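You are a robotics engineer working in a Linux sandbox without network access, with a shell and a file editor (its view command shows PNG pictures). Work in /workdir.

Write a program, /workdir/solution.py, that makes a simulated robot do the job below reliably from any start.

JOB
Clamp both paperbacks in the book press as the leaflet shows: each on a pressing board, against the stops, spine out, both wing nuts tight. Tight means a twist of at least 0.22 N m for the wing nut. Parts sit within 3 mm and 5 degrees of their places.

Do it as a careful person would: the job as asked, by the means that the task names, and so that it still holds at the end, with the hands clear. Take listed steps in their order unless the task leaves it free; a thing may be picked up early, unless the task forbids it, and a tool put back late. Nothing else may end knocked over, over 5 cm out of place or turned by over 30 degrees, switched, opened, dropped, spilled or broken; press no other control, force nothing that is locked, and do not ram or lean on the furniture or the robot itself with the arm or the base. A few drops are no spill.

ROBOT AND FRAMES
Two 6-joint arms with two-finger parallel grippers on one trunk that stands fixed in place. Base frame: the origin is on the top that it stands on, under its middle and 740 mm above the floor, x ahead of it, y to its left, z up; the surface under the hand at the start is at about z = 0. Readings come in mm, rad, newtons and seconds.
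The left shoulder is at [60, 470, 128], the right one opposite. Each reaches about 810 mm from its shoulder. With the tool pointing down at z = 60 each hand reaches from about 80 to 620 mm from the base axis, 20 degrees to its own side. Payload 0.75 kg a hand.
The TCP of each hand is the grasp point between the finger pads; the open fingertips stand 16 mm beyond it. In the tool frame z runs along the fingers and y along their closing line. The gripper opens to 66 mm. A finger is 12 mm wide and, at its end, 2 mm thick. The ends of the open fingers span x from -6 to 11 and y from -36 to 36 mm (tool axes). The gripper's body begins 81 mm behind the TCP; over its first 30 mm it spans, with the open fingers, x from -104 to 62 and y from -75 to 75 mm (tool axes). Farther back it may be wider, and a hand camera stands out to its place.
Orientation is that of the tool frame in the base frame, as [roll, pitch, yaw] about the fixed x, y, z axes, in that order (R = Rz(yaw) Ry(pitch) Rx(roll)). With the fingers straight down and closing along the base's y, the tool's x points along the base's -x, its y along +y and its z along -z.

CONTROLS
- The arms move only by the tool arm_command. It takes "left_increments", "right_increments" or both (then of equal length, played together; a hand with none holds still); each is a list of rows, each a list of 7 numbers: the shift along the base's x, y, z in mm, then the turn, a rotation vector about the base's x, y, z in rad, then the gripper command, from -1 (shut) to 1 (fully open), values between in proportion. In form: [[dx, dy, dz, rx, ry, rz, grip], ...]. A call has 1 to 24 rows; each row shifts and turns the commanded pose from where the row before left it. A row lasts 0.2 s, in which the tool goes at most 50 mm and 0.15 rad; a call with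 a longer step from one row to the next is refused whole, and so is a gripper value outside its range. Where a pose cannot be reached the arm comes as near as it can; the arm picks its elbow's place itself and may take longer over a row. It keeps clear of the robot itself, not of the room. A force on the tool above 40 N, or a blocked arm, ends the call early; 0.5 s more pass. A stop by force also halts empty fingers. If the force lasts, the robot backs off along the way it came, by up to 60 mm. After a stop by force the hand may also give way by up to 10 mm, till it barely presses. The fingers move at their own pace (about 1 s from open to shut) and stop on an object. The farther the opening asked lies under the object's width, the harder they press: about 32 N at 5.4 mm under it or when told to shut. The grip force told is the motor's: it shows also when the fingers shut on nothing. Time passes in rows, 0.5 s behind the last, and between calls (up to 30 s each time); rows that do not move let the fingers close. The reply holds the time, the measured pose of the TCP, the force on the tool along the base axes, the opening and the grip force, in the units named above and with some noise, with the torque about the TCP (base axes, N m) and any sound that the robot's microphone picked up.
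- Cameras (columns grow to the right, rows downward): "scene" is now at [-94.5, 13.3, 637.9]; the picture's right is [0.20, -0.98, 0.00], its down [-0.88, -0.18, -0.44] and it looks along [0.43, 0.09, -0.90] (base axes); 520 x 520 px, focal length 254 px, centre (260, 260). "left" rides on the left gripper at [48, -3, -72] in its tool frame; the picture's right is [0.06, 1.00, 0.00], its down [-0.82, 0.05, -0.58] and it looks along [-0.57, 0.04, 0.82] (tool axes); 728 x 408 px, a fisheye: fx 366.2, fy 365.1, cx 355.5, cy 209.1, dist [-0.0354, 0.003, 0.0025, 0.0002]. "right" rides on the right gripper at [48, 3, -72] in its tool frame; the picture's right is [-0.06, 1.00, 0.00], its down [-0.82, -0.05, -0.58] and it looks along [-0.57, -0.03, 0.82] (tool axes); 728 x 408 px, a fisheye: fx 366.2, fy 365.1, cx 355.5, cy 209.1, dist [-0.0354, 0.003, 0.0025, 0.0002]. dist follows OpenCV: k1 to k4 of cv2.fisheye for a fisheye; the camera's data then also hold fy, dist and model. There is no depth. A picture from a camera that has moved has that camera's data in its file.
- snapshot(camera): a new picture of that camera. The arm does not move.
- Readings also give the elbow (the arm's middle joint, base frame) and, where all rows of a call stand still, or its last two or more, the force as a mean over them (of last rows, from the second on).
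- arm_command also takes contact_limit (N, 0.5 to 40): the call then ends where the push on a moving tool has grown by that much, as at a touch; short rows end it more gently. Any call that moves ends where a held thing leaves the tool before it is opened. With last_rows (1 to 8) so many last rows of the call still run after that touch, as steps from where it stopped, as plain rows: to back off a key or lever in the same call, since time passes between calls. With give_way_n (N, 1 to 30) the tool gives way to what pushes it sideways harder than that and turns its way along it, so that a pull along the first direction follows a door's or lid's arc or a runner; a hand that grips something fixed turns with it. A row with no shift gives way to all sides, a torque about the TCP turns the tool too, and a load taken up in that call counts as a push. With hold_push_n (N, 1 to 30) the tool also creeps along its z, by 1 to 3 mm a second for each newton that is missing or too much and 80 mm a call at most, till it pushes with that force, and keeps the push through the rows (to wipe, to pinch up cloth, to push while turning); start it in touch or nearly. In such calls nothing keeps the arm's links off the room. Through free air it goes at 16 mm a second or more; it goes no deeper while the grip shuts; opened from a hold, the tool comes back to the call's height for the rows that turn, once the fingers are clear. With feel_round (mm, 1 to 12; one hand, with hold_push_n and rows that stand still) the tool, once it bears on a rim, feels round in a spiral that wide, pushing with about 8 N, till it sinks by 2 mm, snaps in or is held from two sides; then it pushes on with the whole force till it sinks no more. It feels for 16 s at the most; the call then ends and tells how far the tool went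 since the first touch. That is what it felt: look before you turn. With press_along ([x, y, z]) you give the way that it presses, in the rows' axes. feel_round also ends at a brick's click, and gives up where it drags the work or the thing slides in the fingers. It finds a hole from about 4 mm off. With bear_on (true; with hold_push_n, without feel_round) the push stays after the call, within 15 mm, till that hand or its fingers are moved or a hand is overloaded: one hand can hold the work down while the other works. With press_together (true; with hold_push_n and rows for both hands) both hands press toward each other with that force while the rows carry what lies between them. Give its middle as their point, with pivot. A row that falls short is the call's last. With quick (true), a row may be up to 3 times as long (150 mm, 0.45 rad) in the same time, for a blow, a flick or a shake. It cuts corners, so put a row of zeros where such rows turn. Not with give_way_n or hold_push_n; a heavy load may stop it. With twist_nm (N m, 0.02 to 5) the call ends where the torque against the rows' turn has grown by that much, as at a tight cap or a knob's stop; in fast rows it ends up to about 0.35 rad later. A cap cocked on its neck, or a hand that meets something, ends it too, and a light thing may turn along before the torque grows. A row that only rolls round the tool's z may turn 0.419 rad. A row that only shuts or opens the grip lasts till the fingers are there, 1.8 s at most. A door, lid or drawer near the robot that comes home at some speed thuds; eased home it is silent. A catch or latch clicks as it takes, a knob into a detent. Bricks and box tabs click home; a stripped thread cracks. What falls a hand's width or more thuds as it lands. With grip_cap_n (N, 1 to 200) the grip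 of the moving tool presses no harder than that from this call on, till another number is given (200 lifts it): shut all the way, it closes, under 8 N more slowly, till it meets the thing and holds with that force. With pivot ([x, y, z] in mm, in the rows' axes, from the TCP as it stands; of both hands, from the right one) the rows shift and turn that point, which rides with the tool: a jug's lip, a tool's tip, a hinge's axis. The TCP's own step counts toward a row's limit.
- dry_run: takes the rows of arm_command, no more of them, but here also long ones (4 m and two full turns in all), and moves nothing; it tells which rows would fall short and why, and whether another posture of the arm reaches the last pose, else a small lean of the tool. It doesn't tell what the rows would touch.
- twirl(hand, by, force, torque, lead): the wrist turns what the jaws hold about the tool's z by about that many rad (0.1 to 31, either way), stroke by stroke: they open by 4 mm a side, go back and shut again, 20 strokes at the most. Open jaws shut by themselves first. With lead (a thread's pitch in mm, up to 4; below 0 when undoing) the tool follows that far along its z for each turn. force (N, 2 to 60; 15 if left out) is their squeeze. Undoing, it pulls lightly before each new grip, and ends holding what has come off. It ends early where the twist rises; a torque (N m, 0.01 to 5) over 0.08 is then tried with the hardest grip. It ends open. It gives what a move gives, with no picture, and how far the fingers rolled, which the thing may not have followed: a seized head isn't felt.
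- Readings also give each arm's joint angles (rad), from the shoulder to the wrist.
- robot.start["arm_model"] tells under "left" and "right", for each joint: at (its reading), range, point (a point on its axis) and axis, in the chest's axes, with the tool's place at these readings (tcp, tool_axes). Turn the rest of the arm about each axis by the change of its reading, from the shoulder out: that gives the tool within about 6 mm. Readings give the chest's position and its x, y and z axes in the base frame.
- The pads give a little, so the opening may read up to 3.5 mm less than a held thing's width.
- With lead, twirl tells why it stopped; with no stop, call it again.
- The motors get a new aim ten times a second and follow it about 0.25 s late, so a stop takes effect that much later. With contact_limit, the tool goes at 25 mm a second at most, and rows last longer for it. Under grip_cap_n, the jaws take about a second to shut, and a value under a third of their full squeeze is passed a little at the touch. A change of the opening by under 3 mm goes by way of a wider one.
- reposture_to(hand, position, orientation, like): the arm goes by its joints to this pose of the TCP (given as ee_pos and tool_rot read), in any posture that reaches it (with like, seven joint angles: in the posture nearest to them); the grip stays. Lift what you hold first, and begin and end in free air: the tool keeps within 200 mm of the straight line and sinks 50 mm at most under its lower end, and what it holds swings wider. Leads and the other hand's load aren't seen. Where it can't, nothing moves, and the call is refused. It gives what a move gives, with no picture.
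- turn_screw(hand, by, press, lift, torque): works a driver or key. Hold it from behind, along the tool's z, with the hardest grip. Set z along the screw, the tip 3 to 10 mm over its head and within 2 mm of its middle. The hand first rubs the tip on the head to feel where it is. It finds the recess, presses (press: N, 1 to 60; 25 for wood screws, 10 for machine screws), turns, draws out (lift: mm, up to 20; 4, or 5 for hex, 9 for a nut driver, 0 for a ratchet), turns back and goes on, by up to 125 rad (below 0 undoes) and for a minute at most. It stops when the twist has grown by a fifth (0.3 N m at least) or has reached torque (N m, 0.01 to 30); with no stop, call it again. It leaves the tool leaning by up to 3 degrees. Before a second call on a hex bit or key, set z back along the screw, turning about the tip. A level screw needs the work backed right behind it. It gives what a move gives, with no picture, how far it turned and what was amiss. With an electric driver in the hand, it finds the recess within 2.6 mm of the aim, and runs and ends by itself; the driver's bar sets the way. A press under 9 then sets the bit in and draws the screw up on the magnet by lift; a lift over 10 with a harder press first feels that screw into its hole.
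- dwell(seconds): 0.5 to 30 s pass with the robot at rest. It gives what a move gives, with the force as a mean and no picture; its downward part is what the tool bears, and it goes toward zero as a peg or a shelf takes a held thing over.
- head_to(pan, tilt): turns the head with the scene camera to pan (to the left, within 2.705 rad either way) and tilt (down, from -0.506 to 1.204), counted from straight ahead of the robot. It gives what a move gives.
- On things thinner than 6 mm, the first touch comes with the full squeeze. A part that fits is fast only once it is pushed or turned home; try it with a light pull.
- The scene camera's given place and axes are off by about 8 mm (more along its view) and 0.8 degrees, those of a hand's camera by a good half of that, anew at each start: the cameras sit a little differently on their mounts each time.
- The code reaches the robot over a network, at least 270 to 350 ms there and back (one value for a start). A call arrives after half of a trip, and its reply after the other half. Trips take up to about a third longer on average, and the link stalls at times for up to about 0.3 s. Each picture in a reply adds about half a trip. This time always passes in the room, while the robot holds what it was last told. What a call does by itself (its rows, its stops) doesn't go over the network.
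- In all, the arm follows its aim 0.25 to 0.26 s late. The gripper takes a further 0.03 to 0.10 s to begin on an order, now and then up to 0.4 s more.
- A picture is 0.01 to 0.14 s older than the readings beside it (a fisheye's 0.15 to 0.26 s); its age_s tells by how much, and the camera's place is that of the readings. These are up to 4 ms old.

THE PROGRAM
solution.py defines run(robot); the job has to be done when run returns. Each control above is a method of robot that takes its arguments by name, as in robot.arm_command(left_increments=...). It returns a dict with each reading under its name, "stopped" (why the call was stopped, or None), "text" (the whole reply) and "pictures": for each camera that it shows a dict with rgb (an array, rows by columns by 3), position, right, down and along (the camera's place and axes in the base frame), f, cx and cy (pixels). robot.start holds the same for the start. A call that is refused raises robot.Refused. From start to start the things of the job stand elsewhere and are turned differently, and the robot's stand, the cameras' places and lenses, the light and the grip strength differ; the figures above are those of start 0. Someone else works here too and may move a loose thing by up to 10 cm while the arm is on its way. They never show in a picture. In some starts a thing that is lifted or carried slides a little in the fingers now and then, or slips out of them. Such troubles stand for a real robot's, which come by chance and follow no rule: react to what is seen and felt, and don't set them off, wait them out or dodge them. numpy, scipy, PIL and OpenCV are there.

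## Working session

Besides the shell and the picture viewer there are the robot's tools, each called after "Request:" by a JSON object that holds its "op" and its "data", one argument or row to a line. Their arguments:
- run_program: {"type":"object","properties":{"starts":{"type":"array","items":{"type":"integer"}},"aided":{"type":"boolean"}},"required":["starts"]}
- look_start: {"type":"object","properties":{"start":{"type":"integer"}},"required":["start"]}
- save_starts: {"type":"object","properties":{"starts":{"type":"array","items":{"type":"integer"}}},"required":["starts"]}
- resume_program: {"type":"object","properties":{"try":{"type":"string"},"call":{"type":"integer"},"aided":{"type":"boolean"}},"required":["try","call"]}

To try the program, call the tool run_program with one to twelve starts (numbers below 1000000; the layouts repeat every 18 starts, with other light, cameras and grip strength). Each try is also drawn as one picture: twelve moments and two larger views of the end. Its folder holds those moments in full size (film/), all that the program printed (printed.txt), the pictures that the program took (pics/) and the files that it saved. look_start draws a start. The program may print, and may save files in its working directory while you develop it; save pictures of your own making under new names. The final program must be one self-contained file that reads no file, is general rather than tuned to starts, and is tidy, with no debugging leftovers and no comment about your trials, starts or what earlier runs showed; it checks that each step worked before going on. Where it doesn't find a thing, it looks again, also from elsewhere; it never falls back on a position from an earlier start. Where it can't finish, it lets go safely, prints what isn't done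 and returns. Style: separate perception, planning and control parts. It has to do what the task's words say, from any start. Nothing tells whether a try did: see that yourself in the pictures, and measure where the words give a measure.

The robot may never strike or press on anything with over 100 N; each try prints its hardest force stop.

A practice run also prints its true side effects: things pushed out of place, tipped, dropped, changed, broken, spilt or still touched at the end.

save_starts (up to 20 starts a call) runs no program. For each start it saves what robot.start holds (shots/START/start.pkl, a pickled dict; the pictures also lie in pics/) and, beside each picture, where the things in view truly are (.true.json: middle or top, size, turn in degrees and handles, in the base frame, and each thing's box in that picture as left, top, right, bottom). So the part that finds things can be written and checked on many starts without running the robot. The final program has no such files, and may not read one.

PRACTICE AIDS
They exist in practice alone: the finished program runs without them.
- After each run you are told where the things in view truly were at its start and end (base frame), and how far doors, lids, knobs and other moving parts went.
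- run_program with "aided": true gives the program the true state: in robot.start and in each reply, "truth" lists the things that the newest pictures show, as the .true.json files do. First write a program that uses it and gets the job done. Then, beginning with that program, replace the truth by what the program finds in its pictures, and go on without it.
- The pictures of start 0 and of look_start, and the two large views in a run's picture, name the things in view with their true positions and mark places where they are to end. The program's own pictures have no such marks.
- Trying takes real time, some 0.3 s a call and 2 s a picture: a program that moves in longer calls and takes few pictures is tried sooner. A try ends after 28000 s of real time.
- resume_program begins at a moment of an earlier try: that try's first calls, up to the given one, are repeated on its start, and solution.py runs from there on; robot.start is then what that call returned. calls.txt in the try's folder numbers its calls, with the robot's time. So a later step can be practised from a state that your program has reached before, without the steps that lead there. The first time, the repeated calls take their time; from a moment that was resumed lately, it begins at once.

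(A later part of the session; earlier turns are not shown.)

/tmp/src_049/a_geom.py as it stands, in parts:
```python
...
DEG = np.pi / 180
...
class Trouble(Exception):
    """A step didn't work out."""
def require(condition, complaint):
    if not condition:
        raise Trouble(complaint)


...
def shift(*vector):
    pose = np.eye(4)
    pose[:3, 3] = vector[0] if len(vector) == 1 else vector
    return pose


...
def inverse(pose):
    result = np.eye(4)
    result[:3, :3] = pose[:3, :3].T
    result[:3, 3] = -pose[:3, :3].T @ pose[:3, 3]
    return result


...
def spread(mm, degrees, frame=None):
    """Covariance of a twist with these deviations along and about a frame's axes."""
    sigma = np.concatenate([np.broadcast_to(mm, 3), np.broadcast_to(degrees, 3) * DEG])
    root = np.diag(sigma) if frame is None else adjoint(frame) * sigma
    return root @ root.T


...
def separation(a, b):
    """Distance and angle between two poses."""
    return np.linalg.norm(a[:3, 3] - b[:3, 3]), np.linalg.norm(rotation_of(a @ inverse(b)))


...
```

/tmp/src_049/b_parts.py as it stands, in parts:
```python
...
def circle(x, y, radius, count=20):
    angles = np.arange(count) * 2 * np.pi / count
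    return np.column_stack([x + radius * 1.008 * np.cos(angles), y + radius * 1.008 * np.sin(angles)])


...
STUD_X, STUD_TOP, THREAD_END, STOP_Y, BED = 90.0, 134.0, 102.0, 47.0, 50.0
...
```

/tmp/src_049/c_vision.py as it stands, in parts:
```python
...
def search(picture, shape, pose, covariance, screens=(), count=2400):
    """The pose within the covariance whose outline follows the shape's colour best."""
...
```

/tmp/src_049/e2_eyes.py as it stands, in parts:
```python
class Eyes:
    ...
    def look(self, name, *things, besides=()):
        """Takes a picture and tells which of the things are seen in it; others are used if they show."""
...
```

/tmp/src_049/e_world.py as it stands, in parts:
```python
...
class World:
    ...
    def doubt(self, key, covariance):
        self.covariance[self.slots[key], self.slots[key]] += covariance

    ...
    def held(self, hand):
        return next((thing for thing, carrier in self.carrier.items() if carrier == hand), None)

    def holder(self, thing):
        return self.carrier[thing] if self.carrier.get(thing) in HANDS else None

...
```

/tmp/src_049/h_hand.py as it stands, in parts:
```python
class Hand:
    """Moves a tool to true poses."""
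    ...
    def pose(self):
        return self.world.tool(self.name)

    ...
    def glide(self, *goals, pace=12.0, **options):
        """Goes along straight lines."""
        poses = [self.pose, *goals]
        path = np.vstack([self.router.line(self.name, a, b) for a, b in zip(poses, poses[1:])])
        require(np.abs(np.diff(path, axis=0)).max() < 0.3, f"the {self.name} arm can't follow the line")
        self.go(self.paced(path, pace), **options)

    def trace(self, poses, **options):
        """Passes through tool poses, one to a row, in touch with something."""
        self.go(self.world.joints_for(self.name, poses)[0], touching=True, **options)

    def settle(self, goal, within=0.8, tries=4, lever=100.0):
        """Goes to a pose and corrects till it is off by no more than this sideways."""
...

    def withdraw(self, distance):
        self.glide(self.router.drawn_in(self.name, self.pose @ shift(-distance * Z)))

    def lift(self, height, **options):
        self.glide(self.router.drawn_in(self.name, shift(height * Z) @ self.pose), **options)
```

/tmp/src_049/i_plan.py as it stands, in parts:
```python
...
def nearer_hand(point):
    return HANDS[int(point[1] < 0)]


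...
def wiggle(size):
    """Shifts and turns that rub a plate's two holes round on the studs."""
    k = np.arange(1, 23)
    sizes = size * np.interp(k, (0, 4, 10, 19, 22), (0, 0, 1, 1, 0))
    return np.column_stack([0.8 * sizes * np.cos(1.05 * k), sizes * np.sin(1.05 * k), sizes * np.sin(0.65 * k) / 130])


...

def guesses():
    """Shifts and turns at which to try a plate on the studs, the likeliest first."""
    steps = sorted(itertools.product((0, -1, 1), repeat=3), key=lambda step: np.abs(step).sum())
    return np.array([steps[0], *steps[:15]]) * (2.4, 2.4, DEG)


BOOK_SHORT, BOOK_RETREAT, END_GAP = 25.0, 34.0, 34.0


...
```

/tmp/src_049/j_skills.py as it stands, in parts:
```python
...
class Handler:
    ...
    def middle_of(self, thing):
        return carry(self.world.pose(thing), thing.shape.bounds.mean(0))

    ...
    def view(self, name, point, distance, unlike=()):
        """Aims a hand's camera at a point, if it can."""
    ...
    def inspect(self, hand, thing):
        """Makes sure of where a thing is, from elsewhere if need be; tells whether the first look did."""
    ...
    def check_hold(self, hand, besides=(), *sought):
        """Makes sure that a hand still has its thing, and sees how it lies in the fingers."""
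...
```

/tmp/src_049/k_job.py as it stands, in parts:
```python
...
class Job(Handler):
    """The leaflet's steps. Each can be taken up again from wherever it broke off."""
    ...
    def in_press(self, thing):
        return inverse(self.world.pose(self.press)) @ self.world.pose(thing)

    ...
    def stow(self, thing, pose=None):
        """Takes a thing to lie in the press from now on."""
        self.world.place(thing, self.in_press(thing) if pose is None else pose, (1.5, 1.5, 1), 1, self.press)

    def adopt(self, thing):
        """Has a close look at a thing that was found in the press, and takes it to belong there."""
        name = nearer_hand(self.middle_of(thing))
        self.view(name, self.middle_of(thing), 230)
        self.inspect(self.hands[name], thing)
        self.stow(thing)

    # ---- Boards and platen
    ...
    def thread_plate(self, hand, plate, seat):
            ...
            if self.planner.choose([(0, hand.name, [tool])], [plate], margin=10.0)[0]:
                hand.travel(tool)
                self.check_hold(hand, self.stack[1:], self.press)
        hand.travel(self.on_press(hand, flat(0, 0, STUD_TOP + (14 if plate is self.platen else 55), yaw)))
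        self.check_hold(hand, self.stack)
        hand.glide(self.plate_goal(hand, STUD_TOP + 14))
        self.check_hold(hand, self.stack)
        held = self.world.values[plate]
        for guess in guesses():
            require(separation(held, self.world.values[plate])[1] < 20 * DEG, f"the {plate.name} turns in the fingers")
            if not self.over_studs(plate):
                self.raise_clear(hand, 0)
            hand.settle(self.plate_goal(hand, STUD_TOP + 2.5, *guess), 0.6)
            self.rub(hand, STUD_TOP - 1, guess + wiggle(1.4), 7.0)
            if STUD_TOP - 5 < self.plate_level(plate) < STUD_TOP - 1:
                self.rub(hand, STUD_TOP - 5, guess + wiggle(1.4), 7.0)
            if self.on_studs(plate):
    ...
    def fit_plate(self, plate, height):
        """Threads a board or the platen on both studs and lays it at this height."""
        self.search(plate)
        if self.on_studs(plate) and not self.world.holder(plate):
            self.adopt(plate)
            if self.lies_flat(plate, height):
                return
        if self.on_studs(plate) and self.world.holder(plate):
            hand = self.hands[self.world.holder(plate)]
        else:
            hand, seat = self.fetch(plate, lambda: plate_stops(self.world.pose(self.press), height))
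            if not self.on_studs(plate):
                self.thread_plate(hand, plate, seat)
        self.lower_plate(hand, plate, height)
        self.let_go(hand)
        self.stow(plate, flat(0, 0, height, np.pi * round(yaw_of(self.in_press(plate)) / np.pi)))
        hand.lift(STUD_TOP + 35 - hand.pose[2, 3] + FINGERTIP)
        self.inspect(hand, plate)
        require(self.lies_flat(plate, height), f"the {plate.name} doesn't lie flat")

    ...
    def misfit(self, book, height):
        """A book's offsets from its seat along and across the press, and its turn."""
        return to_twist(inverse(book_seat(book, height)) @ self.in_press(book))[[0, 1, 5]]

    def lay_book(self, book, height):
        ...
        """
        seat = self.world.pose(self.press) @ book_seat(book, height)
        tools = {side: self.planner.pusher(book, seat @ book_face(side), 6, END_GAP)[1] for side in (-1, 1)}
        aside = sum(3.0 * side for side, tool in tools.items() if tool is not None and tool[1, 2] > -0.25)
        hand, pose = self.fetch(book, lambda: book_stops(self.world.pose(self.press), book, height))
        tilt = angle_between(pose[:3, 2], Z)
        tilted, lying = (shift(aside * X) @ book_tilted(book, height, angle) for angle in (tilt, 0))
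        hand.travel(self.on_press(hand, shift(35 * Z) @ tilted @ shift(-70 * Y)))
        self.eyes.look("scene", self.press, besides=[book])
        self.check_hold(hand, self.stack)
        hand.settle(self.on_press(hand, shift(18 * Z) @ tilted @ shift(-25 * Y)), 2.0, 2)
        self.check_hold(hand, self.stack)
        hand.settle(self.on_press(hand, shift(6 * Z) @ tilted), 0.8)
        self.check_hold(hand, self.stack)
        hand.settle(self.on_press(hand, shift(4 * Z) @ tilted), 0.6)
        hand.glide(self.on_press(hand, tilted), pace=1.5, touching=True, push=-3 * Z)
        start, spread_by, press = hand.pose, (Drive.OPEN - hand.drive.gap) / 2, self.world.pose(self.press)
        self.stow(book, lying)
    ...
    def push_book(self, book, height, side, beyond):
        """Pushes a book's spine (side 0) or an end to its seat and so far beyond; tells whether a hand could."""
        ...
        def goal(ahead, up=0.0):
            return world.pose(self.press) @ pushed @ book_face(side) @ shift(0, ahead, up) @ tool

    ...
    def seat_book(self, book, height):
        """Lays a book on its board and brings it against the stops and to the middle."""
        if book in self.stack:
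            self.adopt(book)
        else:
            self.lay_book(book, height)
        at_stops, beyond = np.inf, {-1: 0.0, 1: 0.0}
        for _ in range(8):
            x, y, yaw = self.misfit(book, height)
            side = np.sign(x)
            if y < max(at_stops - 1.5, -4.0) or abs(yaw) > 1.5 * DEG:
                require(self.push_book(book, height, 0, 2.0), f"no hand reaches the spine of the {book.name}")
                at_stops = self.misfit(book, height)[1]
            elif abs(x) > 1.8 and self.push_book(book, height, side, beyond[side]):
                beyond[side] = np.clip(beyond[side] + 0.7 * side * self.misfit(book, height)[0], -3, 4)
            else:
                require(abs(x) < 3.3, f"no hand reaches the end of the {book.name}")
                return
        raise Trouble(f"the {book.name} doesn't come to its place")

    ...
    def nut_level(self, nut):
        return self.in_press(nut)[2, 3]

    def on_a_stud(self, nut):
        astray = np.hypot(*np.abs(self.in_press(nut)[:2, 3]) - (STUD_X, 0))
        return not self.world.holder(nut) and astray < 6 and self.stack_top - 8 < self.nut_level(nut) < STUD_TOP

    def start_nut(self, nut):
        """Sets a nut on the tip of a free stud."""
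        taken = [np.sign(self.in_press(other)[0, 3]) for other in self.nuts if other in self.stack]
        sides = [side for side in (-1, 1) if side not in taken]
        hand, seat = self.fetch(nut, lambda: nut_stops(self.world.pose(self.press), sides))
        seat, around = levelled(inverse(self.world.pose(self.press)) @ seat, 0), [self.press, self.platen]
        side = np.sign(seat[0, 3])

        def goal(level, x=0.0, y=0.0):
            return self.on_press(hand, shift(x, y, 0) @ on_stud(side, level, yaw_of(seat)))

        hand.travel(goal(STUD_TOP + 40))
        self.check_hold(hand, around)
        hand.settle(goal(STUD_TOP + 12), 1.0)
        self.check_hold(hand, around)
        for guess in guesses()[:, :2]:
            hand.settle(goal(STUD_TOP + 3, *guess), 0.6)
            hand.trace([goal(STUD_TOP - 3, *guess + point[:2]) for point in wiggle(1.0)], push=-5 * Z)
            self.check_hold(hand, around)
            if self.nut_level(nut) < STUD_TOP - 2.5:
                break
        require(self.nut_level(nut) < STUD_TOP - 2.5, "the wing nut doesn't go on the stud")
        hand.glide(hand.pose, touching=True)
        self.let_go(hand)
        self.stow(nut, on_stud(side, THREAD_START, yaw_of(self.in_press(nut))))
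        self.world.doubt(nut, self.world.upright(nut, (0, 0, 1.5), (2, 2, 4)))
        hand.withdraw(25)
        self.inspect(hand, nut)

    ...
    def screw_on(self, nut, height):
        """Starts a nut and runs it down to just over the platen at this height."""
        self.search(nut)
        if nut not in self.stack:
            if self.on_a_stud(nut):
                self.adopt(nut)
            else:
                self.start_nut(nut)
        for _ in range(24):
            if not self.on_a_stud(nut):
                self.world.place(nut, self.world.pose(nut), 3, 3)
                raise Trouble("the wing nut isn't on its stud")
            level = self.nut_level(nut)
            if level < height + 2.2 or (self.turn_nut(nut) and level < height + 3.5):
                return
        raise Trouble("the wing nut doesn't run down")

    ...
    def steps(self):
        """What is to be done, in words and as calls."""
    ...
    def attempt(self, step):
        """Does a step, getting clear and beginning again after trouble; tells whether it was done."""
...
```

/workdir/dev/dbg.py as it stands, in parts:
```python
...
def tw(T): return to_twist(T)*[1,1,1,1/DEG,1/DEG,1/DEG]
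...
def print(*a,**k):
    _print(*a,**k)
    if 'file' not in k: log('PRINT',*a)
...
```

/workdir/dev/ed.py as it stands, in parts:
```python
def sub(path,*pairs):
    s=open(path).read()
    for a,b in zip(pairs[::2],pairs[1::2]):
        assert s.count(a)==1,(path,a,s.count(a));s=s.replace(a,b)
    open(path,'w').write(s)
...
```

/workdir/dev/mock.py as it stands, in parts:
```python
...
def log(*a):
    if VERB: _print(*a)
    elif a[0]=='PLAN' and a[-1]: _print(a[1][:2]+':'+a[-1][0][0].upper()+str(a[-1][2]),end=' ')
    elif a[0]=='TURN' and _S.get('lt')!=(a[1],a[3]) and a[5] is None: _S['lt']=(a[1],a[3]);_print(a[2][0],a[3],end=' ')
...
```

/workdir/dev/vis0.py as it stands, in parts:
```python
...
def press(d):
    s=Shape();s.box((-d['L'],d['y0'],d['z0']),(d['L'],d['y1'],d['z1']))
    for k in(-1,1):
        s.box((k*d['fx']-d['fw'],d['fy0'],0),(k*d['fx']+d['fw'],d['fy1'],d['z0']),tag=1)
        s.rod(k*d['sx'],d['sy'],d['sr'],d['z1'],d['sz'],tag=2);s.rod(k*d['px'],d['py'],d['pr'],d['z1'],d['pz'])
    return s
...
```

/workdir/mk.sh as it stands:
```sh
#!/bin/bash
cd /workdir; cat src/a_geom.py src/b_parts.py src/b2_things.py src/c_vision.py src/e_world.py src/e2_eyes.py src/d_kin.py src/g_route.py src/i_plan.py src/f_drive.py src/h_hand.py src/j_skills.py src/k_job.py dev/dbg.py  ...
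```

```bash
cd /workdir && f=runs/049_start115/log.txt; awk -F'[][]' '$2>=317 && $2<=432' $f | grep -E "wing nut|EXAMINE|STOPPED|TURN" | sed -E 's/ d \[[^]]*\]//' | cut -c1-170 | head -30; echo; f=runs/049_start161/log.txt; awk -F'[][]' '$2>=1156 && $2<=1274' $f | grep -E "wing nut|EXAMINE|STOPPED|TURN" | sed -E 's/ d \[[^]]*\]//' | cut -c1-170 | head -42; echo; f=runs/049_start125/log.txt; awk -F'[][]' '$2>=565 && $2<=625' $f | grep -E "INSPECT|EXAMINE|PRINT|TURN" | cut -c1-150
```

```text
[317] STOPPED arm_command stopped in row 20 (right hand): the held thing left the tool; the commanded pose is now the measured one
[327]  see scene wing nut OK (158 0.97 0.49) chi 1 at [ 376.3 -265.5   19.7] yaw -92.9 up [-1.6  0.3 57.3] 
[329]  see scene wing nut OK (158 0.95 0.50) chi 0 at [ 376.3 -265.5   19.7] yaw -92.9 up [-1.7  0.2 57.3] 
[333] EXAMINE [646.9 604.6 135.5] [('wing ', [376, -265, 20], -93, '0.00 1.00')]
[337] EXAMINE [646.9 604.6 135.5] [('wing ', [376, -265, 20], -93, '0.00 1.00')]
[341]  see scene wing nut OK (152 0.96 0.60) chi 3 at [ 376.5 -265.1   19.5] yaw -92.9 up [-1.7  0.1 57.3] 
[343]  see scene wing nut OK (158 0.97 0.47) chi 1 at [ 376.7 -264.8   19.4] yaw -92.9 up [-1.7  0.  57.3] 
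[345]  see scene wing nut OK (158 0.97 0.47) chi 1 at [ 376.5 -265.    19.2] yaw -92.9 up [-1.8  0.  57.3] 
[347] EXAMINE [572.  600.4 125.3] [('wing ', [377, -265, 19], -93, '-0.00 1.00')]
[350] EXAMINE [572.  600.4 125.3] [('wing ', [377, -265, 19], -93, '-0.00 1.00')]
[353] EXAMINE [239.4  79.9  66.7] [('wing ', [321, 36, 128], 102, '-0.01 1.00'), ('wing ', [377, -265, 19], -93, '-0.00 1.00')]
[353] PLAN wing nut places 0 0.1s ('left', 'grasp', [0], 'final', array([154.7, 111.2, 127.6,   0.2,  -0.5,   9.4]))
[356]  see left wing nut OK (151 0.91 0.20) chi 14 at [322.9  47.  138.6] yaw 101.9 up [-0.5 -0.4 57.3] 
[358]  see left wing nut OK (152 0.89 0.31) chi 1 at [323.2  48.9 140.3] yaw 102.0 up [-0.6 -0.7 57.3] 
[361]  see left wing nut OK (158 0.86 0.32) chi 2 at [323.1  49.  140.9] yaw 102.0 up [-0.6 -0.6 57.3] 
[364] STOPPED arm_command stopped in row 6 (left hand): the force on the tool passed its limit at 40 N (the readings are from after the stop); the commanded pose is now t
[366] STOPPED arm_command stopped in row 7 (left hand): the held thing left the tool; the commanded pose is now the measured one
[372]  see scene wing nut OK (158 0.95 0.55) chi 0 at [ 377.  -265.4   19. ] yaw -92.9 up [-1.7 -0.  57.3] 
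[372] PLAN wing nut places 0 0.1s ('left', 'grasp', [], 'final', array([154.9, 111.2, 127.7,   0.1,  -0.6,  39.4]))
[373] PRINT Trouble: the wing nut slipped out.
[381]  see scene wing nut OK (158 0.94 0.54) chi 0 at [ 377.  -265.4   19. ] yaw -92.9 up [-1.8 -0.  57.3] 
[383]  see scene wing nut OK (158 0.94 0.54) chi 0 at [ 377.  -265.4   19. ] yaw -92.8 up [-1.8 -0.1 57.3] 
[385]  see scene wing nut OK (152 0.95 0.57) chi 0 at [ 376.8 -265.3   18.9] yaw -92.8 up [-1.8 -0.2 57.3] 
[387]  see scene wing nut OK (158 0.90 0.35) chi 0 at [ 377.  -265.1   18.9] yaw -92.7 up [-1.9 -0.2 57.3] 
[390] EXAMINE [420.9  77.9  21.5] [('wing ', [326, 55, 143], -81, '-0.01 1.00'), ('wing ', [377, -265, 19], -93, '-0.00 1.00')]
[390] PLAN wing nut places 0 0.1s ('left', 'grasp', [0], 'final', array([154.9, 111.6, 127.8,   0.2,  -0.5,   9.5]))
[394]  see left wing nut OK (152 0.90 0.34) chi 10 at [325.5  54.3 142.3] yaw -79.2 up [ 0.6  0.2 57.3] 
[396]  see left wing nut OK (158 0.92 0.36) chi 1 at [325.2  54.9 142.1] yaw -79.0 up [ 0.4  0.3 57.3] 
[398]  see left wing nut OK (153 0.86 0.30) chi 1 at [325.2  54.9 141.8] yaw -78.9 up [ 0.3  0.4 57.3] 
[402] STOPPED arm_command stopped in row 6 (left hand): the force on the tool passed its limit at 40 N (the readings are from after the stop); the commanded pose is now t

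[1156] TURN 0 left lean 0 limit None False level 122.9 off [ 0.4  0.2 11.1] 231:0.10 209:-0.02
[1156] PLAN wing nut places 0 0.1s ('right', 'grasp', [3], 'final', array([448.4,  -0.5, 126.8,   0.2,   0.4, 125.4]))
[1159]  see right wing nut OK (140 0.83 0.58) chi 10 at [ 482.3 -272.2   15.5] yaw -136.5 up [-1.   0.5 57.3] 
[1161]  see right wing nut OK (151 0.69 0.47) (151 0.72 0.52) chi 4 at [ 481.8 -272.    16. ] yaw -136.9 up [-0.3 -0.  57.3] 
[1163]  see right wing nut OK (154 0.73 0.46) (151 0.79 0.53) chi 1 at [ 481.7 -272.    16.1] yaw -136.8 up [ 0.  -0.4 57.3] 
[1168]  see right wing nut OK (130 0.67 0.42) (130 0.67 0.42) chi 1 at [ 479.3 -271.6   48.1] yaw -136.1 up [ 2.7 -0.5 57.2] held [ 0.1  0.1 -0.9 -1.1 -1.2  0.3]
[1169] STOPPED arm_command stopped in row 10 (right hand): the held thing left the tool; the commanded pose is now the measured one
[1181] EXAMINE [ 446.2 -309.8   12.8] [('wing ', [268, 26, 134], -101, '0.01 1.00')]
[1183] EXAMINE [ 446.2 -309.8   12.8] [('wing ', [268, 26, 134], -101, '0.01 1.00'), ('wing ', [444, -309, 14], -20, '-0.30 0.01')]
[1183] PLAN wing nut places 0 0.1s ('right', 'grasp', [122], 'final', array([ 448.1,   -0.9,  126.9,   -0.5,   -0.2, -174.6]))
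[1187]  see right wing nut OK (134 0.70 0.67) (127 0.65 0.66) chi 2 at [ 443.7 -308.8   13. ] yaw -20.2 up [-19.9 -53.7  -0.2] 
[1189]  see right wing nut OK (107 0.64 0.60) (107 0.63 0.61) chi 1 at [ 443.3 -307.9   13. ] yaw -20.6 up [-20.3 -53.6  -0.6] 
[1191]  see right wing nut OK (107 0.59 0.58) (109 0.65 0.63) chi 2 at [ 443.4 -308.    13.9] yaw -20.6 up [-20.4 -53.5  -0.8] 
[1197]  see right wing nut OK (109 0.62 0.64) (124 0.53 0.57) chi 5 at [ 438.  -306.4   52.9] yaw -20.3 up [-20.4 -53.5  -2.6] held [-0.8  2.2  0.4  1.9  0.3  4.4]
[1201]  see right wing nut OK (93 0.67 0.32) (93 0.66 0.31) chi 1 at [446.3  -0.5 185.9] yaw -174.3 up [-0.5  0.2 57.3] held [-0.9  2.1  0.4  1.5  0.3  4.6]
[1201]    in press wing nut [  88.1    0.1  176.     1.2   -0.1 -164.7] 
[1206]  see right wing nut OK (93 0.71 0.32) (124 0.55 0.27) chi 1 at [447.2   0.3 154.8] yaw -174.4 up [ 0.6  0.  57.3] held [-0.9  2.   0.3  1.4  0.2  4.5]
[1206]    in press wing nut [  88.8    1.1  144.9   -0.4    0.2 -164.8] 
[1212]  see right wing nut OK (112 0.66 0.29) (113 0.60 0.29) chi 1 at [449.6  -1.1 142.7] yaw -175.2 up [-0.   0.4 57.3] held [-1.   2.   0.3  2.1  0.4  4.2]
[1212]    in press wing nut [  91.6    0.1  132.8    0.6   -0.2 -165.5] 
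[1218]  see right wing nut OK (93 0.69 0.33) (92 0.69 0.30) chi 1 at [448.7  -0.7 142.4] yaw -175.3 up [ 0.8 -1.2 57.3] held [-0.9  1.9  0.3  1.  -0.   3.9]
[1218]    in press wing nut [  90.4    0.6  132.5   -0.8    2.  -165.6] 
[1224]  see right wing nut OK (93 0.68 0.33) (93 0.66 0.31) chi 0 at [449.3  -1.7 144.7] yaw -174.9 up [-0.3  0.  57.3] held [-0.9  2.1  0.3  1.1  0.   3.7]
[1224]    in press wing nut [  91.5   -0.5  134.8    1.     0.2 -165.2] 
[1230]  see right wing nut OK (93 0.73 0.33) (93 0.68 0.32) chi 0 at [447.4  -3.2 143.4] yaw -174.5 up [-0.2 -0.2 57.3] held [-1.   2.1  0.3  0.9 -0.   3.3]
[1230]    in press wing nut [  89.8   -2.2  133.5    0.8    0.6 -164.9] 
[1235]  see right wing nut OK (93 0.65 0.29) (92 0.66 0.29) chi 1 at [447.3  -5.  144.2] yaw -174.7 up [-0.3 -0.  57.3] held [-1.   2.3  0.3  0.1  0.   2.9]
[1235]    in press wing nut [  90.1   -4.   134.3    0.9    0.4 -165.1] 
[1241]  see right wing nut OK (91 0.66 0.33) (90 0.67 0.33) chi 1 at [447.9   1.8 141.3] yaw -174.5 up [ 0.6 -0.9 57.3] held [-1.   2.7  0.6 -0.6 -0.2  2.9]
[1241]    in press wing nut [  89.3    2.9  131.4   -0.5    1.5 -164.9] 
[1245]  see right wing nut FAIL (114 0.17 -0.00) (99 0.17 -0.00) chi 1 at [448.   -1.  137.9] yaw -174.5 up [ 0.4  0.2 57.3] 
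[1245]  see right wing nut OK (70 0.58 0.29) chi 10 at [267.9  25.3 133.3] yaw -113.5 up [ 1.2  0.1 57.3] 
[1249]  see right wing nut FAIL (143 0.45 0.00) (132 0.39 0.00) chi 20 at [448.   -1.2 137.8] yaw -174.5 up [ 0.4  0.2 57.3] 
[1249]  see right wing nut OK (34 0.68 0.15) chi 21 at [267.9  25.9 134.6] yaw -105.2 up [ 1.2 -0.2 57.3] 
[1253]  see left wing nut FAIL (155 0.21 0.00) (155 0.27 0.00) chi 7 at [447.8  -1.  137.8] yaw -174.5 up [ 0.4  0.1 57.3] 
[1253]  see left wing nut FAIL (38 0.96 0.08) chi 4 at [267.9  25.9 134.7] yaw -105.3 up [ 1.3 -0.2 57.3] 
[1256]  see right wing nut FAIL (154 0.24 -0.00) (162 0.19 -0.00) chi 4 at [447.8  -1.1 137.6] yaw -174.5 up [ 0.4  0.2 57.3] 
[1256]  see right wing nut FAIL (0 0.00 0.00) chi 0 at [267.9  25.8 134.6] yaw -105.3 up [ 1.3 -0.2 57.3] 
[1256] PRINT Trouble: the wing nut isn't where it was put.
[1267] EXAMINE [552.  537.9 130.6] [('wing ', [268, 26, 135], -105, '0.00 1.00')]
[1270] EXAMINE [552.  537.9 130.6] [('wing ', [268, 26, 135], -105, '0.00 1.00'), ('wing ', [465, 67, 58], -106, '0.35 -0.01')]
[1274] EXAMINE [464.9  66.5  57.6] [('wing ', [268, 26, 135], -105, '0.00 1.00'), ('wing ', [462, 55, 51], -109, '0.23 -0.06')]

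[569] INSPECT wing nut True [ 91.4   2.2 128.1  -0.9  -1.3 149.3]
[572] INSPECT wing nut True [ 90.8   1.  128.3  -0.8  -1.1 149.3]
[580] TURN 1 right lean 22 limit None True level 127.7 off [-0.5 -3.9 15. ] 207:0.01 184:-0.01
[584] INSPECT wing nut True [ 85.5  -5.5 126.5   0.8   0.8  24. ]
[592] TURN 1 right lean 20 limit None False level 125.8 off [ 2.3  1.9 10.1] 232:0.01 209:0.02
[592] PRINT Trouble: the wing nut isn't on its stud.
[602] INSPECT wing nut True [  92.6   -0.9  126.3    2.3    2.6 -140.1]
[605] INSPECT wing nut True [  90.6   -0.6  126.6    1.2    1.4 -139.7]
[609] TURN 1 left lean 20 limit None False level 126.0 off [-0.9  2.7 10.6] 231:0.03 209:-0.04
[612] INSPECT wing nut True [ 90.6  -0.8 125.9   0.8  -0.8  21.1]
[619] TURN 1 left lean 20 limit None False level 125.3 off [ 1.3 -2.3 11.1] 219:0.08 197:-0.09
[622] INSPECT wing nut True [  90.5   -0.8  125.4    0.9    0.7 -164. ]
```

```bash
cd /workdir && grep -n "def spread" -A8 src/*.py | cut -c1-170; grep -n "adopt\|guesses" -r dev/dbg.py dev/mock.py | head -4; cat > /tmp/e.py <<'E'
import sys;sys.path.insert(0,'dev')
from ed import *
sub('src/k_job.py',
'''    def adopt(self, thing):
        """Has a close look at a thing that was found in the press, and takes it to belong there."""
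        name = nearer_hand(self.middle_of(thing))
        self.view(name, self.middle_of(thing), 230)
        self.inspect(self.hands[name], thing)
        self.stow(thing)
''','''    def look_over(self, thing):
        """Has a close look at a thing that was found in the press."""
        name = nearer_hand(self.middle_of(thing))
        self.view(name, self.middle_of(thing), 230)
        self.inspect(self.hands[name], thing)
''',
'''            self.adopt(plate)
''','''            self.look_over(plate)
            self.stow(plate)
''',
'''            self.adopt(book)
''','''            self.look_over(book)
''',
'''        self.eyes.look("scene", self.press, besides=[book])
''','''        self.world.doubt(book, spread((10, 3, 0), 0))
        self.eyes.look("scene", self.press, besides=[book])
''',
'''            if y < max(at_stops - 1.5, -4.0) or abs(yaw) > 1.5 * DEG:
                require(self.push_book(book, height, 0, 2.0), f"no hand reaches the spine of the {book.name}")
                at_stops = self.misfit(book, height)[1]
''','''            if abs(x) > BOOK_PLAY and self.push_book(book, height, side, 0.0):
                continue
            if y < max(at_stops - 1.5, -4.0) or abs(yaw) > 1.5 * DEG:
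                require(self.push_book(book, height, 0, 2.0), f"no hand reaches the spine of the {book.name}")
                if abs(self.misfit(book, height)[2]) > 3 * DEG:
                    self.eyes.look("scene", self.press, besides=[book])
                at_stops = self.misfit(book, height)[1]
''',
'''    def on_a_stud(self, nut):
        astray = np.hypot(*np.abs(self.in_press(nut)[:2, 3]) - (STUD_X, 0))
        return not self.world.holder(nut) and astray < 6 and self.stack_top - 8 < self.nut_level(nut) < STUD_TOP
''','''    def on_a_stud(self, nut, slack=0.0):
        astray, level = np.hypot(*np.abs(self.in_press(nut)[:2, 3]) - (STUD_X, 0)), self.nut_level(nut)
        return not self.world.holder(nut) and max(astray - 6, self.stack_top - 8 - level, level - STUD_TOP) < slack
''',
'''        """Sets a nut on the tip of a free stud."""
''','''        """Sets a nut on a free stud. It is on when it has sunk deep, or has sunk under the felt tip and is caught."""
''',
'''        for guess in guesses()[:, :2]:
            hand.settle(goal(STUD_TOP + 3, *guess), 0.6)
            hand.trace([goal(STUD_TOP - 3, *guess + point[:2]) for point in wiggle(1.0)], push=-5 * Z)
            self.check_hold(hand, around)
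            if self.nut_level(nut) < STUD_TOP - 2.5:
                break
        require(self.nut_level(nut) < STUD_TOP - 2.5, "the wing nut doesn't go on the stud")
''','''        tip = STUD_TOP
        for guess in nut_guesses((inverse(self.world.pose(self.press)) @ hand.pose)[:2, 1]):
            hand.settle(goal(tip + 3, *guess), 0.6)
            hand.trace([goal(STUD_TOP - 3, *guess + point[:2]) for point in wiggle(1.0)], push=-5 * Z)
            self.check_hold(hand, around)
            level = self.nut_level(nut)
            if level < STUD_TOP - 3.7 or level < tip - 2.5 and hand.is_caught():
                break
            tip = np.clip(level - 0.5, tip, STUD_TOP + 3)
            hand.lift(max(tip + 3 - level, 2))
        else:
            raise Trouble("the wing nut doesn't go on the stud")
''',
'''            if self.on_a_stud(nut):
                self.adopt(nut)
''','''            if self.on_a_stud(nut, 16):
                self.look_over(nut)
            if self.on_a_stud(nut):
                self.stow(nut)
''','for guess in guesses():','for guess in plate_guesses():')
sub('src/i_plan.py','def guesses():','def plate_guesses():',
'''BOOK_SHORT, BOOK_RETREAT, END_GAP = 25.0, 34.0, 34.0
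''','''def nut_guesses(across):
    """Shifts at which to try a nut on its stud. The third goes so far along the closing line that it feels the stud's tip."""
    middle = np.zeros(2)
    return np.vstack([middle, middle, 4.5 * across, middle, circle(0, 0, 2.4, 6), middle, circle(0, 0, 4.0, 9)])


# A book: how far from the stops it is laid, how far the hand then draws back,
# the fingers' gap for pushing its end, and how far aside it still passes between the studs
BOOK_SHORT, BOOK_RETREAT, END_GAP, BOOK_PLAY = 25.0, 34.0, 34.0, 11.0
''')
sub('src/h_hand.py','''    def withdraw(self, distance):
''','''    def is_caught(self):
        """Whether something keeps the tool from following a light tug to either side."""
        start, ends = self.pose, []
        for way in (3, -3, 0):
            self.glide(start @ shift(way * Y), pace=2.0, touching=True, push=-3 * Z)
            ends.append(self.pose)
        return separation(*ends[:2])[0] < 3.5

    def withdraw(self, distance):
''')
E
python /tmp/e.py; cat >> dev/dbg.py <<'E'
_ic=Hand.is_caught
def _ic2(self):
    g=self.glide;P=[]
    def gl(*a,**k): g(*a,**k);P.append(self.pose)
    self.glide=gl
    try: r=_ic(self)
    finally: del self.glide
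    log('CAUGHT',r,'%.1f'%separation(*P[:2])[0]);return r
Hand.is_caught=_ic2
E
./mk.sh; (timeout 200 python dev/mock.py 0 17 > /tmp/a.txt 2>&1 & timeout 200 python dev/mock.py 5 16 > /tmp/b.txt 2>&1; wait); tail -n 6 /tmp/a.txt /tmp/b.txt; tail -30 dev/dbg.py | head -24 | cut -c1-200
```

```text
src/a_geom.py:78:def spread(mm, degrees, frame=None):
src/a_geom.py-79-    """Covariance of a twist with these deviations along and about a frame's axes."""
src/a_geom.py-80-    sigma = np.concatenate([np.broadcast_to(mm, 3), np.broadcast_to(degrees, 3) * DEG])
src/a_geom.py-81-    root = np.diag(sigma) if frame is None else adjoint(frame) * sigma
src/a_geom.py-82-    return root @ root.T
src/a_geom.py-83-
src/a_geom.py-84-
src/a_geom.py-85-def unit(vectors):
src/a_geom.py-86-    vectors = np.asarray(vectors, float)
==> /tmp/a.txt <==
pr:L[0] gr:R[3] gr:L[10] pr:L[0] pi:R[3] pi:L[10] pl:R[10] pl:L[3] wi:R[27] l lean 0 wi:R[2] l lean 0 Both paperbacks are clamped.
start 0 calls 597 rows 3994 22s
pr:L[0] gr:R[3] pr:L[0] pi:R[3] pl:R[3] pl:L[5] wi:R[5] l lean 0 wi:R[3] r lean 20 Both paperbacks are clamped.
start 17 calls 539 rows 3789 21s

==> /tmp/b.txt <==
pr:L[0] gr:R[3] gr:L[10] pr:L[0] pi:R[3] pi:L[10] pl:R[0] wi:R[4] r lean 6 wi:R[27] l lean 14 Both paperbacks are clamped.
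start 5 calls 570 rows 3791 21s
pr:L[0] gr:R[8] pr:L[0] pi:R[6] pl:R[3] pl:L[3] wi:R[3] l lean 0 wi:R[1] wi:L[0] l lean 0 Both paperbacks are clamped.
start 16 calls 564 rows 3692 27s
    _S['job']=j;_S['step']=_S.get('step',-1)+1;log('STEP',_S['step'],getattr(step,'func',step).__name__,'t',j.link.readings['time_s'],'cpu %.0f'%time.process_time())
    if _S['step']: save(j,'step%d'%_S['step'])
_wrap(Job,'attempt',before=_at)
_att=Job.attempt
def _a2(j,step):
    try: return _att(j,step)
    except Exception: log('CRASH',traceback.format_exc()[-900:]);raise
Job.attempt=_a2
_wrap(Router,'route',after=lambda s,r,h,g,d=0:(r is None) and log('NOROUTE',h,'%.2f'%d,g[:3,3]))
_run=run
def run(robot):
    _S['step']=-1;_S['n']=0;_S['record']=type(robot).__name__!='Mock'
    try: _run(robot)
    except Exception: print(traceback.format_exc()[-700:])
def resume(robot,path,step):
    j=load(robot,path);steps=j.steps()[step:];_S['step']=step-1
    try:
        while steps and j.attempt(steps[0][1]): steps.pop(0)
        j.leave();print('left',len(steps))
    except Exception: print(traceback.format_exc()[-700:])
_wrap(Job,'examine',after=lambda j,r,th,pt,*a:log('EXAMINE',pt,[(t.name[:5],list(map(round,j.middle_of(t))),round(yaw_of(j.world.pose(t))/DEG),'%.2f %.2f'%tuple(j.world.pose(t)[2,[0,2]])) for t in j.k
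_ic=Hand.is_caught
def _ic2(self):
    g=self.glide;P=[]
```

```bash
cd /workdir && cat > dev/hack3.py <<'E'
_tc=Hand.trace
def run(robot):
    _S['step']=-1;_S['n']=0;_S['record']=False
    try:
        j=Job(robot);steps=j.steps()
        j.attempt(steps[0][1])
        if np.hypot(*(j.world.pose(j.press)[:2,3]-(345,138)))<12:
            for s in steps[1:3]: print(s[0],j.attempt(s[1]))
        else:
            def tr(self,*a,**k):
                _tc(self,*a,**k);log('PROBE',tw(j.in_press(j.world.held(self.name))));self.is_caught()
            for i,nut in enumerate(j.nuts):
                if i: Hand.trace=tr
                def go(): j.search(nut);j.start_nut(nut)
                print('nut',j.attempt(go))
    except Exception: print(traceback.format_exc()[-1200:])
E
./mk.sh dev/hack3.py
```

```text
(no output)
```

Request:
{"op": "run_program", "data": {
  "starts": [161,125,142,97,94,100],
  "aided": true
}}

```text
start 161: the program ran to its end; ended at 470 s after 182 calls; force stops 0; side effects: none; picture: runs/050_start161/film.png
truly, at the start (base frame, mm): press base middle [361.0, 16.0, 67.0], turned -10.0 degrees; pressing board middle [277.0, 266.0, 27.0], turned -57.0 degrees; green paperback middle [410.0, -135.0, 61.0], turned -90.0 degrees; pressing board middle [376.0, 330.0, 27.0], turned -57.0 degrees; pink paperback middle [410.0, -190.0, 61.0], turned -90.0 degrees; press platen middle [267.0, -220.0, 43.0], turned -90.0 degrees; wing nut middle [370.0, -280.0, 20.0], turned -90.0 degrees; wing nut middle [484.0, -269.0, 20.0], turned -136.0 degrees; press parts holder middle [355.0, -220.0, 15.0], turned -90.0 degrees; board rest middle [326.0, 298.0, 11.0], turned -57.0 degrees; book press leaflet middle [621.0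, 43.0, 133.0], turned -88.0 degrees
truly, at the end (base frame, mm): press base middle [361.0, 16.0, 67.0], turned -10.0 degrees; pressing board middle [277.0, 266.0, 27.0], turned -57.0 degrees; green paperback middle [410.0, -135.0, 61.0], turned -90.0 degrees; pressing board middle [376.0, 330.0, 27.0], turned -57.0 degrees; pink paperback middle [410.0, -190.0, 61.0], turned -90.0 degrees; press platen middle [267.0, -220.0, 43.0], turned -90.0 degrees; wing nut middle [328.0, -244.0, 20.0], turned -102.0 degrees; wing nut middle [272.0, 31.0, 140.0], turned 155.0 degrees; press parts holder middle [355.0, -220.0, 15.0], turned -90.0 degrees; board rest middle [326.0, 298.0, 11.0], turned -57.0 degrees; book press leaflet middle [621.0, 43.0, 133.0], turned -88.0 degrees
Trouble: no hand can bring the wing nut to its place.
Trouble: no hand can bring the wing nut to its place.
Trouble: no hand can bring the wing nut to its place.
Trouble: no hand can bring the wing nut to its place.
Trouble: no hand can bring the wing nut to its place.
Trouble: no hand can bring the wing nut to its place.
Trouble: no hand can bring the wing nut to its place.
Trouble: no hand can bring the wing nut to its place.
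nut False
nut True

start 125: the program ran to its end; ended at 201 s after 90 calls; force stops 0; side effects: none; picture: runs/050_start125/film.png
truly, at the start (base frame, mm): press base middle [361.0, 16.0, 67.0], turned -10.0 degrees; pressing board middle [277.0, 266.0, 27.0], turned -57.0 degrees; green paperback middle [410.0, -135.0, 61.0], turned -90.0 degrees; pressing board middle [376.0, 330.0, 27.0], turned -57.0 degrees; pink paperback middle [410.0, -190.0, 61.0], turned -90.0 degrees; press platen middle [267.0, -220.0, 43.0], turned -90.0 degrees; wing nut middle [370.0, -280.0, 20.0], turned -90.0 degrees; wing nut middle [484.0, -269.0, 20.0], turned -136.0 degrees; book press leaflet middle [621.0, 43.0, 133.0], turned -88.0 degrees; press parts holder middle [355.0, -220.0, 15.0], turned -90.0 degrees; board rest middle [326.0, 298.0, 11.0], turned -57.0 degrees; chalk packet middle [680.0, -385.0, 70.0], turned -93.0 degrees
truly, at the end (base frame, mm): press base middle [361.0, 16.0, 67.0], turned -10.0 degrees; pressing board middle [277.0, 266.0, 27.0], turned -57.0 degrees; green paperback middle [410.0, -135.0, 61.0], turned -90.0 degrees; pressing board middle [376.0, 330.0, 27.0], turned -57.0 degrees; pink paperback middle [410.0, -190.0, 61.0], turned -90.0 degrees; press platen middle [267.0, -220.0, 43.0], turned -90.0 degrees; wing nut middle [272.0, 32.0, 140.0], turned -25.0 degrees; wing nut middle [450.0, 0.0, 140.0], turned 141.0 degrees; book press leaflet middle [621.0, 43.0, 133.0], turned -88.0 degrees; press parts holder middle [355.0, -220.0, 15.0], turned -90.0 degrees; board rest middle [326.0, 298.0, 11.0], turned -57.0 degrees
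nut True
nut True

start 142: the program ran to its end; ended at 293 s after 128 calls; force stops 0; side effects: none; picture: runs/050_start142/film.png
truly, at the start (base frame, mm): press base middle [345.0, 138.0, 67.0], turned -101.0 degrees; pressing board middle [283.0, 466.0, 27.0], turned -102.0 degrees; green paperback middle [410.0, -85.0, 61.0], turned -90.0 degrees; pressing board middle [398.0, 442.0, 27.0], turned -102.0 degrees; pink paperback middle [410.0, -140.0, 61.0], turned -90.0 degrees; press platen middle [267.0, -170.0, 43.0], turned -90.0 degrees; wing nut middle [353.0, -207.0, 20.0], turned 144.0 degrees; wing nut middle [474.0, -241.0, 20.0], turned -54.0 degrees; press parts holder middle [355.0, -170.0, 15.0], turned -90.0 degrees; book press leaflet middle [615.0, 79.0, 133.0], turned -89.0 degrees; chalk packet middle [680.0, -335.0, 70.0], turned -93.0 degrees; board rest middle [341.0, 454.0, 11.0], turned -102.0 degrees
truly, at the end (base frame, mm): press base middle [345.0, 138.0, 67.0], turned -101.0 degrees; pressing board middle [283.0, 466.0, 27.0], turned -102.0 degrees; green paperback middle [339.0, 139.0, 69.0], turned 169.0 degrees; pressing board middle [345.0, 138.0, 55.0], turned 79.0 degrees; pink paperback middle [410.0, -140.0, 61.0], turned -90.0 degrees; press platen middle [267.0, -170.0, 43.0], turned -90.0 degrees; wing nut middle [353.0, -207.0, 20.0], turned 144.0 degrees; board rest middle [341.0, 454.0, 11.0], turned -102.0 degrees; book press leaflet middle [615.0, 79.0, 133.0], turned -89.0 degrees; press parts holder middle [355.0, -170.0, 15.0], turned -90.0 degrees
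put in the first board True
put in the green paperback True

start 97: the program ran to its end; ended at 205 s after 91 calls; force stops 0; side effects: none; picture: runs/050_start97/film.png
truly, at the start (base frame, mm): press base middle [238.0, 77.0, 67.0], turned -21.0 degrees; pressing board middle [277.0, 488.0, 27.0], turned -127.0 degrees; green paperback middle [410.0, -85.0, 61.0], turned -90.0 degrees; pressing board middle [371.0, 416.0, 27.0], turned -127.0 degrees; pink paperback middle [410.0, -140.0, 61.0], turned -90.0 degrees; press platen middle [267.0, -170.0, 43.0], turned -90.0 degrees; wing nut middle [373.0, -268.0, 20.0], turned 86.0 degrees; wing nut middle [418.0, -261.0, 20.0], turned -51.0 degrees; press parts holder middle [355.0, -170.0, 15.0], turned -90.0 degrees; book press leaflet middle [601.0, 180.0, 133.0], turned -89.0 degrees; chalk packet middle [680.0, -335.0, 70.0], turned -93.0 degrees
truly, at the end (base frame, mm): press base middle [238.0, 76.0, 67.0], turned -20.0 degrees; pressing board middle [277.0, 488.0, 27.0], turned -127.0 degrees; green paperback middle [410.0, -85.0, 61.0], turned -90.0 degrees; pressing board middle [371.0, 416.0, 27.0], turned -127.0 degrees; pink paperback middle [410.0, -140.0, 61.0], turned -90.0 degrees; press platen middle [267.0, -170.0, 43.0], turned -90.0 degrees; wing nut middle [322.0, 45.0, 140.0], turned -6.0 degrees; wing nut middle [154.0, 108.0, 140.0], turned 9.0 degrees; press parts holder middle [355.0, -170.0, 15.0], turned -90.0 degrees; board rest middle [324.0, 452.0, 11.0], turned -127.0 degrees; book press leaflet middle [601.0, 180.0, 133.0], turned -89.0 degrees
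nut True
nut True

start 94: the program ran to its end; ended at 651 s after 244 calls; force stops 0; side effects: none; picture: runs/050_start94/film.png
truly, at the start (base frame, mm): press base middle [237.0, 135.0, 67.0], turned 177.0 degrees; pressing board middle [288.0, 472.0, 27.0], turned -108.0 degrees; green paperback middle [409.0, -79.0, 61.0], turned -91.0 degrees; pressing board middle [400.0, 436.0, 27.0], turned -108.0 degrees; pink paperback middle [408.0, -134.0, 61.0], turned -91.0 degrees; press platen middle [265.0, -162.0, 43.0], turned -91.0 degrees; wing nut middle [340.0, -220.0, 20.0], turned 61.0 degrees; wing nut middle [620.0, -202.0, 12.0], turned 177.0 degrees; press parts holder middle [353.0, -163.0, 15.0], turned -91.0 degrees; book press leaflet middle [615.0, 144.0, 133.0], turned -90.0 degrees; board rest middle [344.0, 454.0, 11.0], turned -108.0 degrees
truly, at the end (base frame, mm): press base middle [237.0, 136.0, 67.0], turned 177.0 degrees; pressing board middle [288.0, 472.0, 27.0], turned -108.0 degrees; green paperback middle [409.0, -79.0, 61.0], turned -91.0 degrees; pressing board middle [400.0, 436.0, 27.0], turned -108.0 degrees; pink paperback middle [408.0, -134.0, 61.0], turned -91.0 degrees; press platen middle [265.0, -162.0, 43.0], turned -91.0 degrees; wing nut middle [147.0, 141.0, 140.0], turned -3.0 degrees; wing nut middle [326.0, 131.0, 140.0], turned 177.0 degrees; book press leaflet middle [615.0, 144.0, 133.0], turned -90.0 degrees; press parts holder middle [353.0, -163.0, 15.0], turned -91.0 degrees; board rest middle [344.0, 454.0, 11.0], turned -108.0 degrees
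nut True
Trouble: no hand can bring the wing nut to its place.
nut True

start 100: the program ran to its end; ended at 230 s after 100 calls; force stops 0; side effects: none; picture: runs/050_start100/film.png
truly, at the start (base frame, mm): press base middle [249.0, 82.0, 67.0], turned 0.0 degrees; pressing board middle [240.0, 328.0, 27.0], turned -98.0 degrees; green paperback middle [410.0, -85.0, 61.0], turned -90.0 degrees; pressing board middle [356.0, 312.0, 27.0], turned -98.0 degrees; pink paperback middle [410.0, -140.0, 61.0], turned -90.0 degrees; press platen middle [267.0, -170.0, 43.0], turned -90.0 degrees; wing nut middle [344.0, -260.0, 20.0], turned -113.0 degrees; wing nut middle [484.0, -271.0, 20.0], turned 144.0 degrees; press parts holder middle [355.0, -170.0, 15.0], turned -90.0 degrees; book press leaflet middle [580.0, 232.0, 133.0], turned -83.0 degrees; board rest middle [298.0, 320.0, 11.0], turned -98.0 degrees
truly, at the end (base frame, mm): press base middle [249.0, 81.0, 67.0], turned 0.0 degrees; pressing board middle [240.0, 328.0, 27.0], turned -98.0 degrees; green paperback middle [410.0, -85.0, 61.0], turned -90.0 degrees; pressing board middle [356.0, 312.0, 27.0], turned -98.0 degrees; pink paperback middle [410.0, -140.0, 61.0], turned -90.0 degrees; press platen middle [267.0, -170.0, 43.0], turned -90.0 degrees; wing nut middle [159.0, 81.0, 140.0], turned 164.0 degrees; wing nut middle [339.0, 82.0, 140.0], turned 150.0 degrees; press parts holder middle [355.0, -170.0, 15.0], turned -90.0 degrees; book press leaflet middle [580.0, 232.0, 133.0], turned -83.0 degrees; board rest middle [298.0, 320.0, 11.0], turned -98.0 degrees
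nut True
nut True
```

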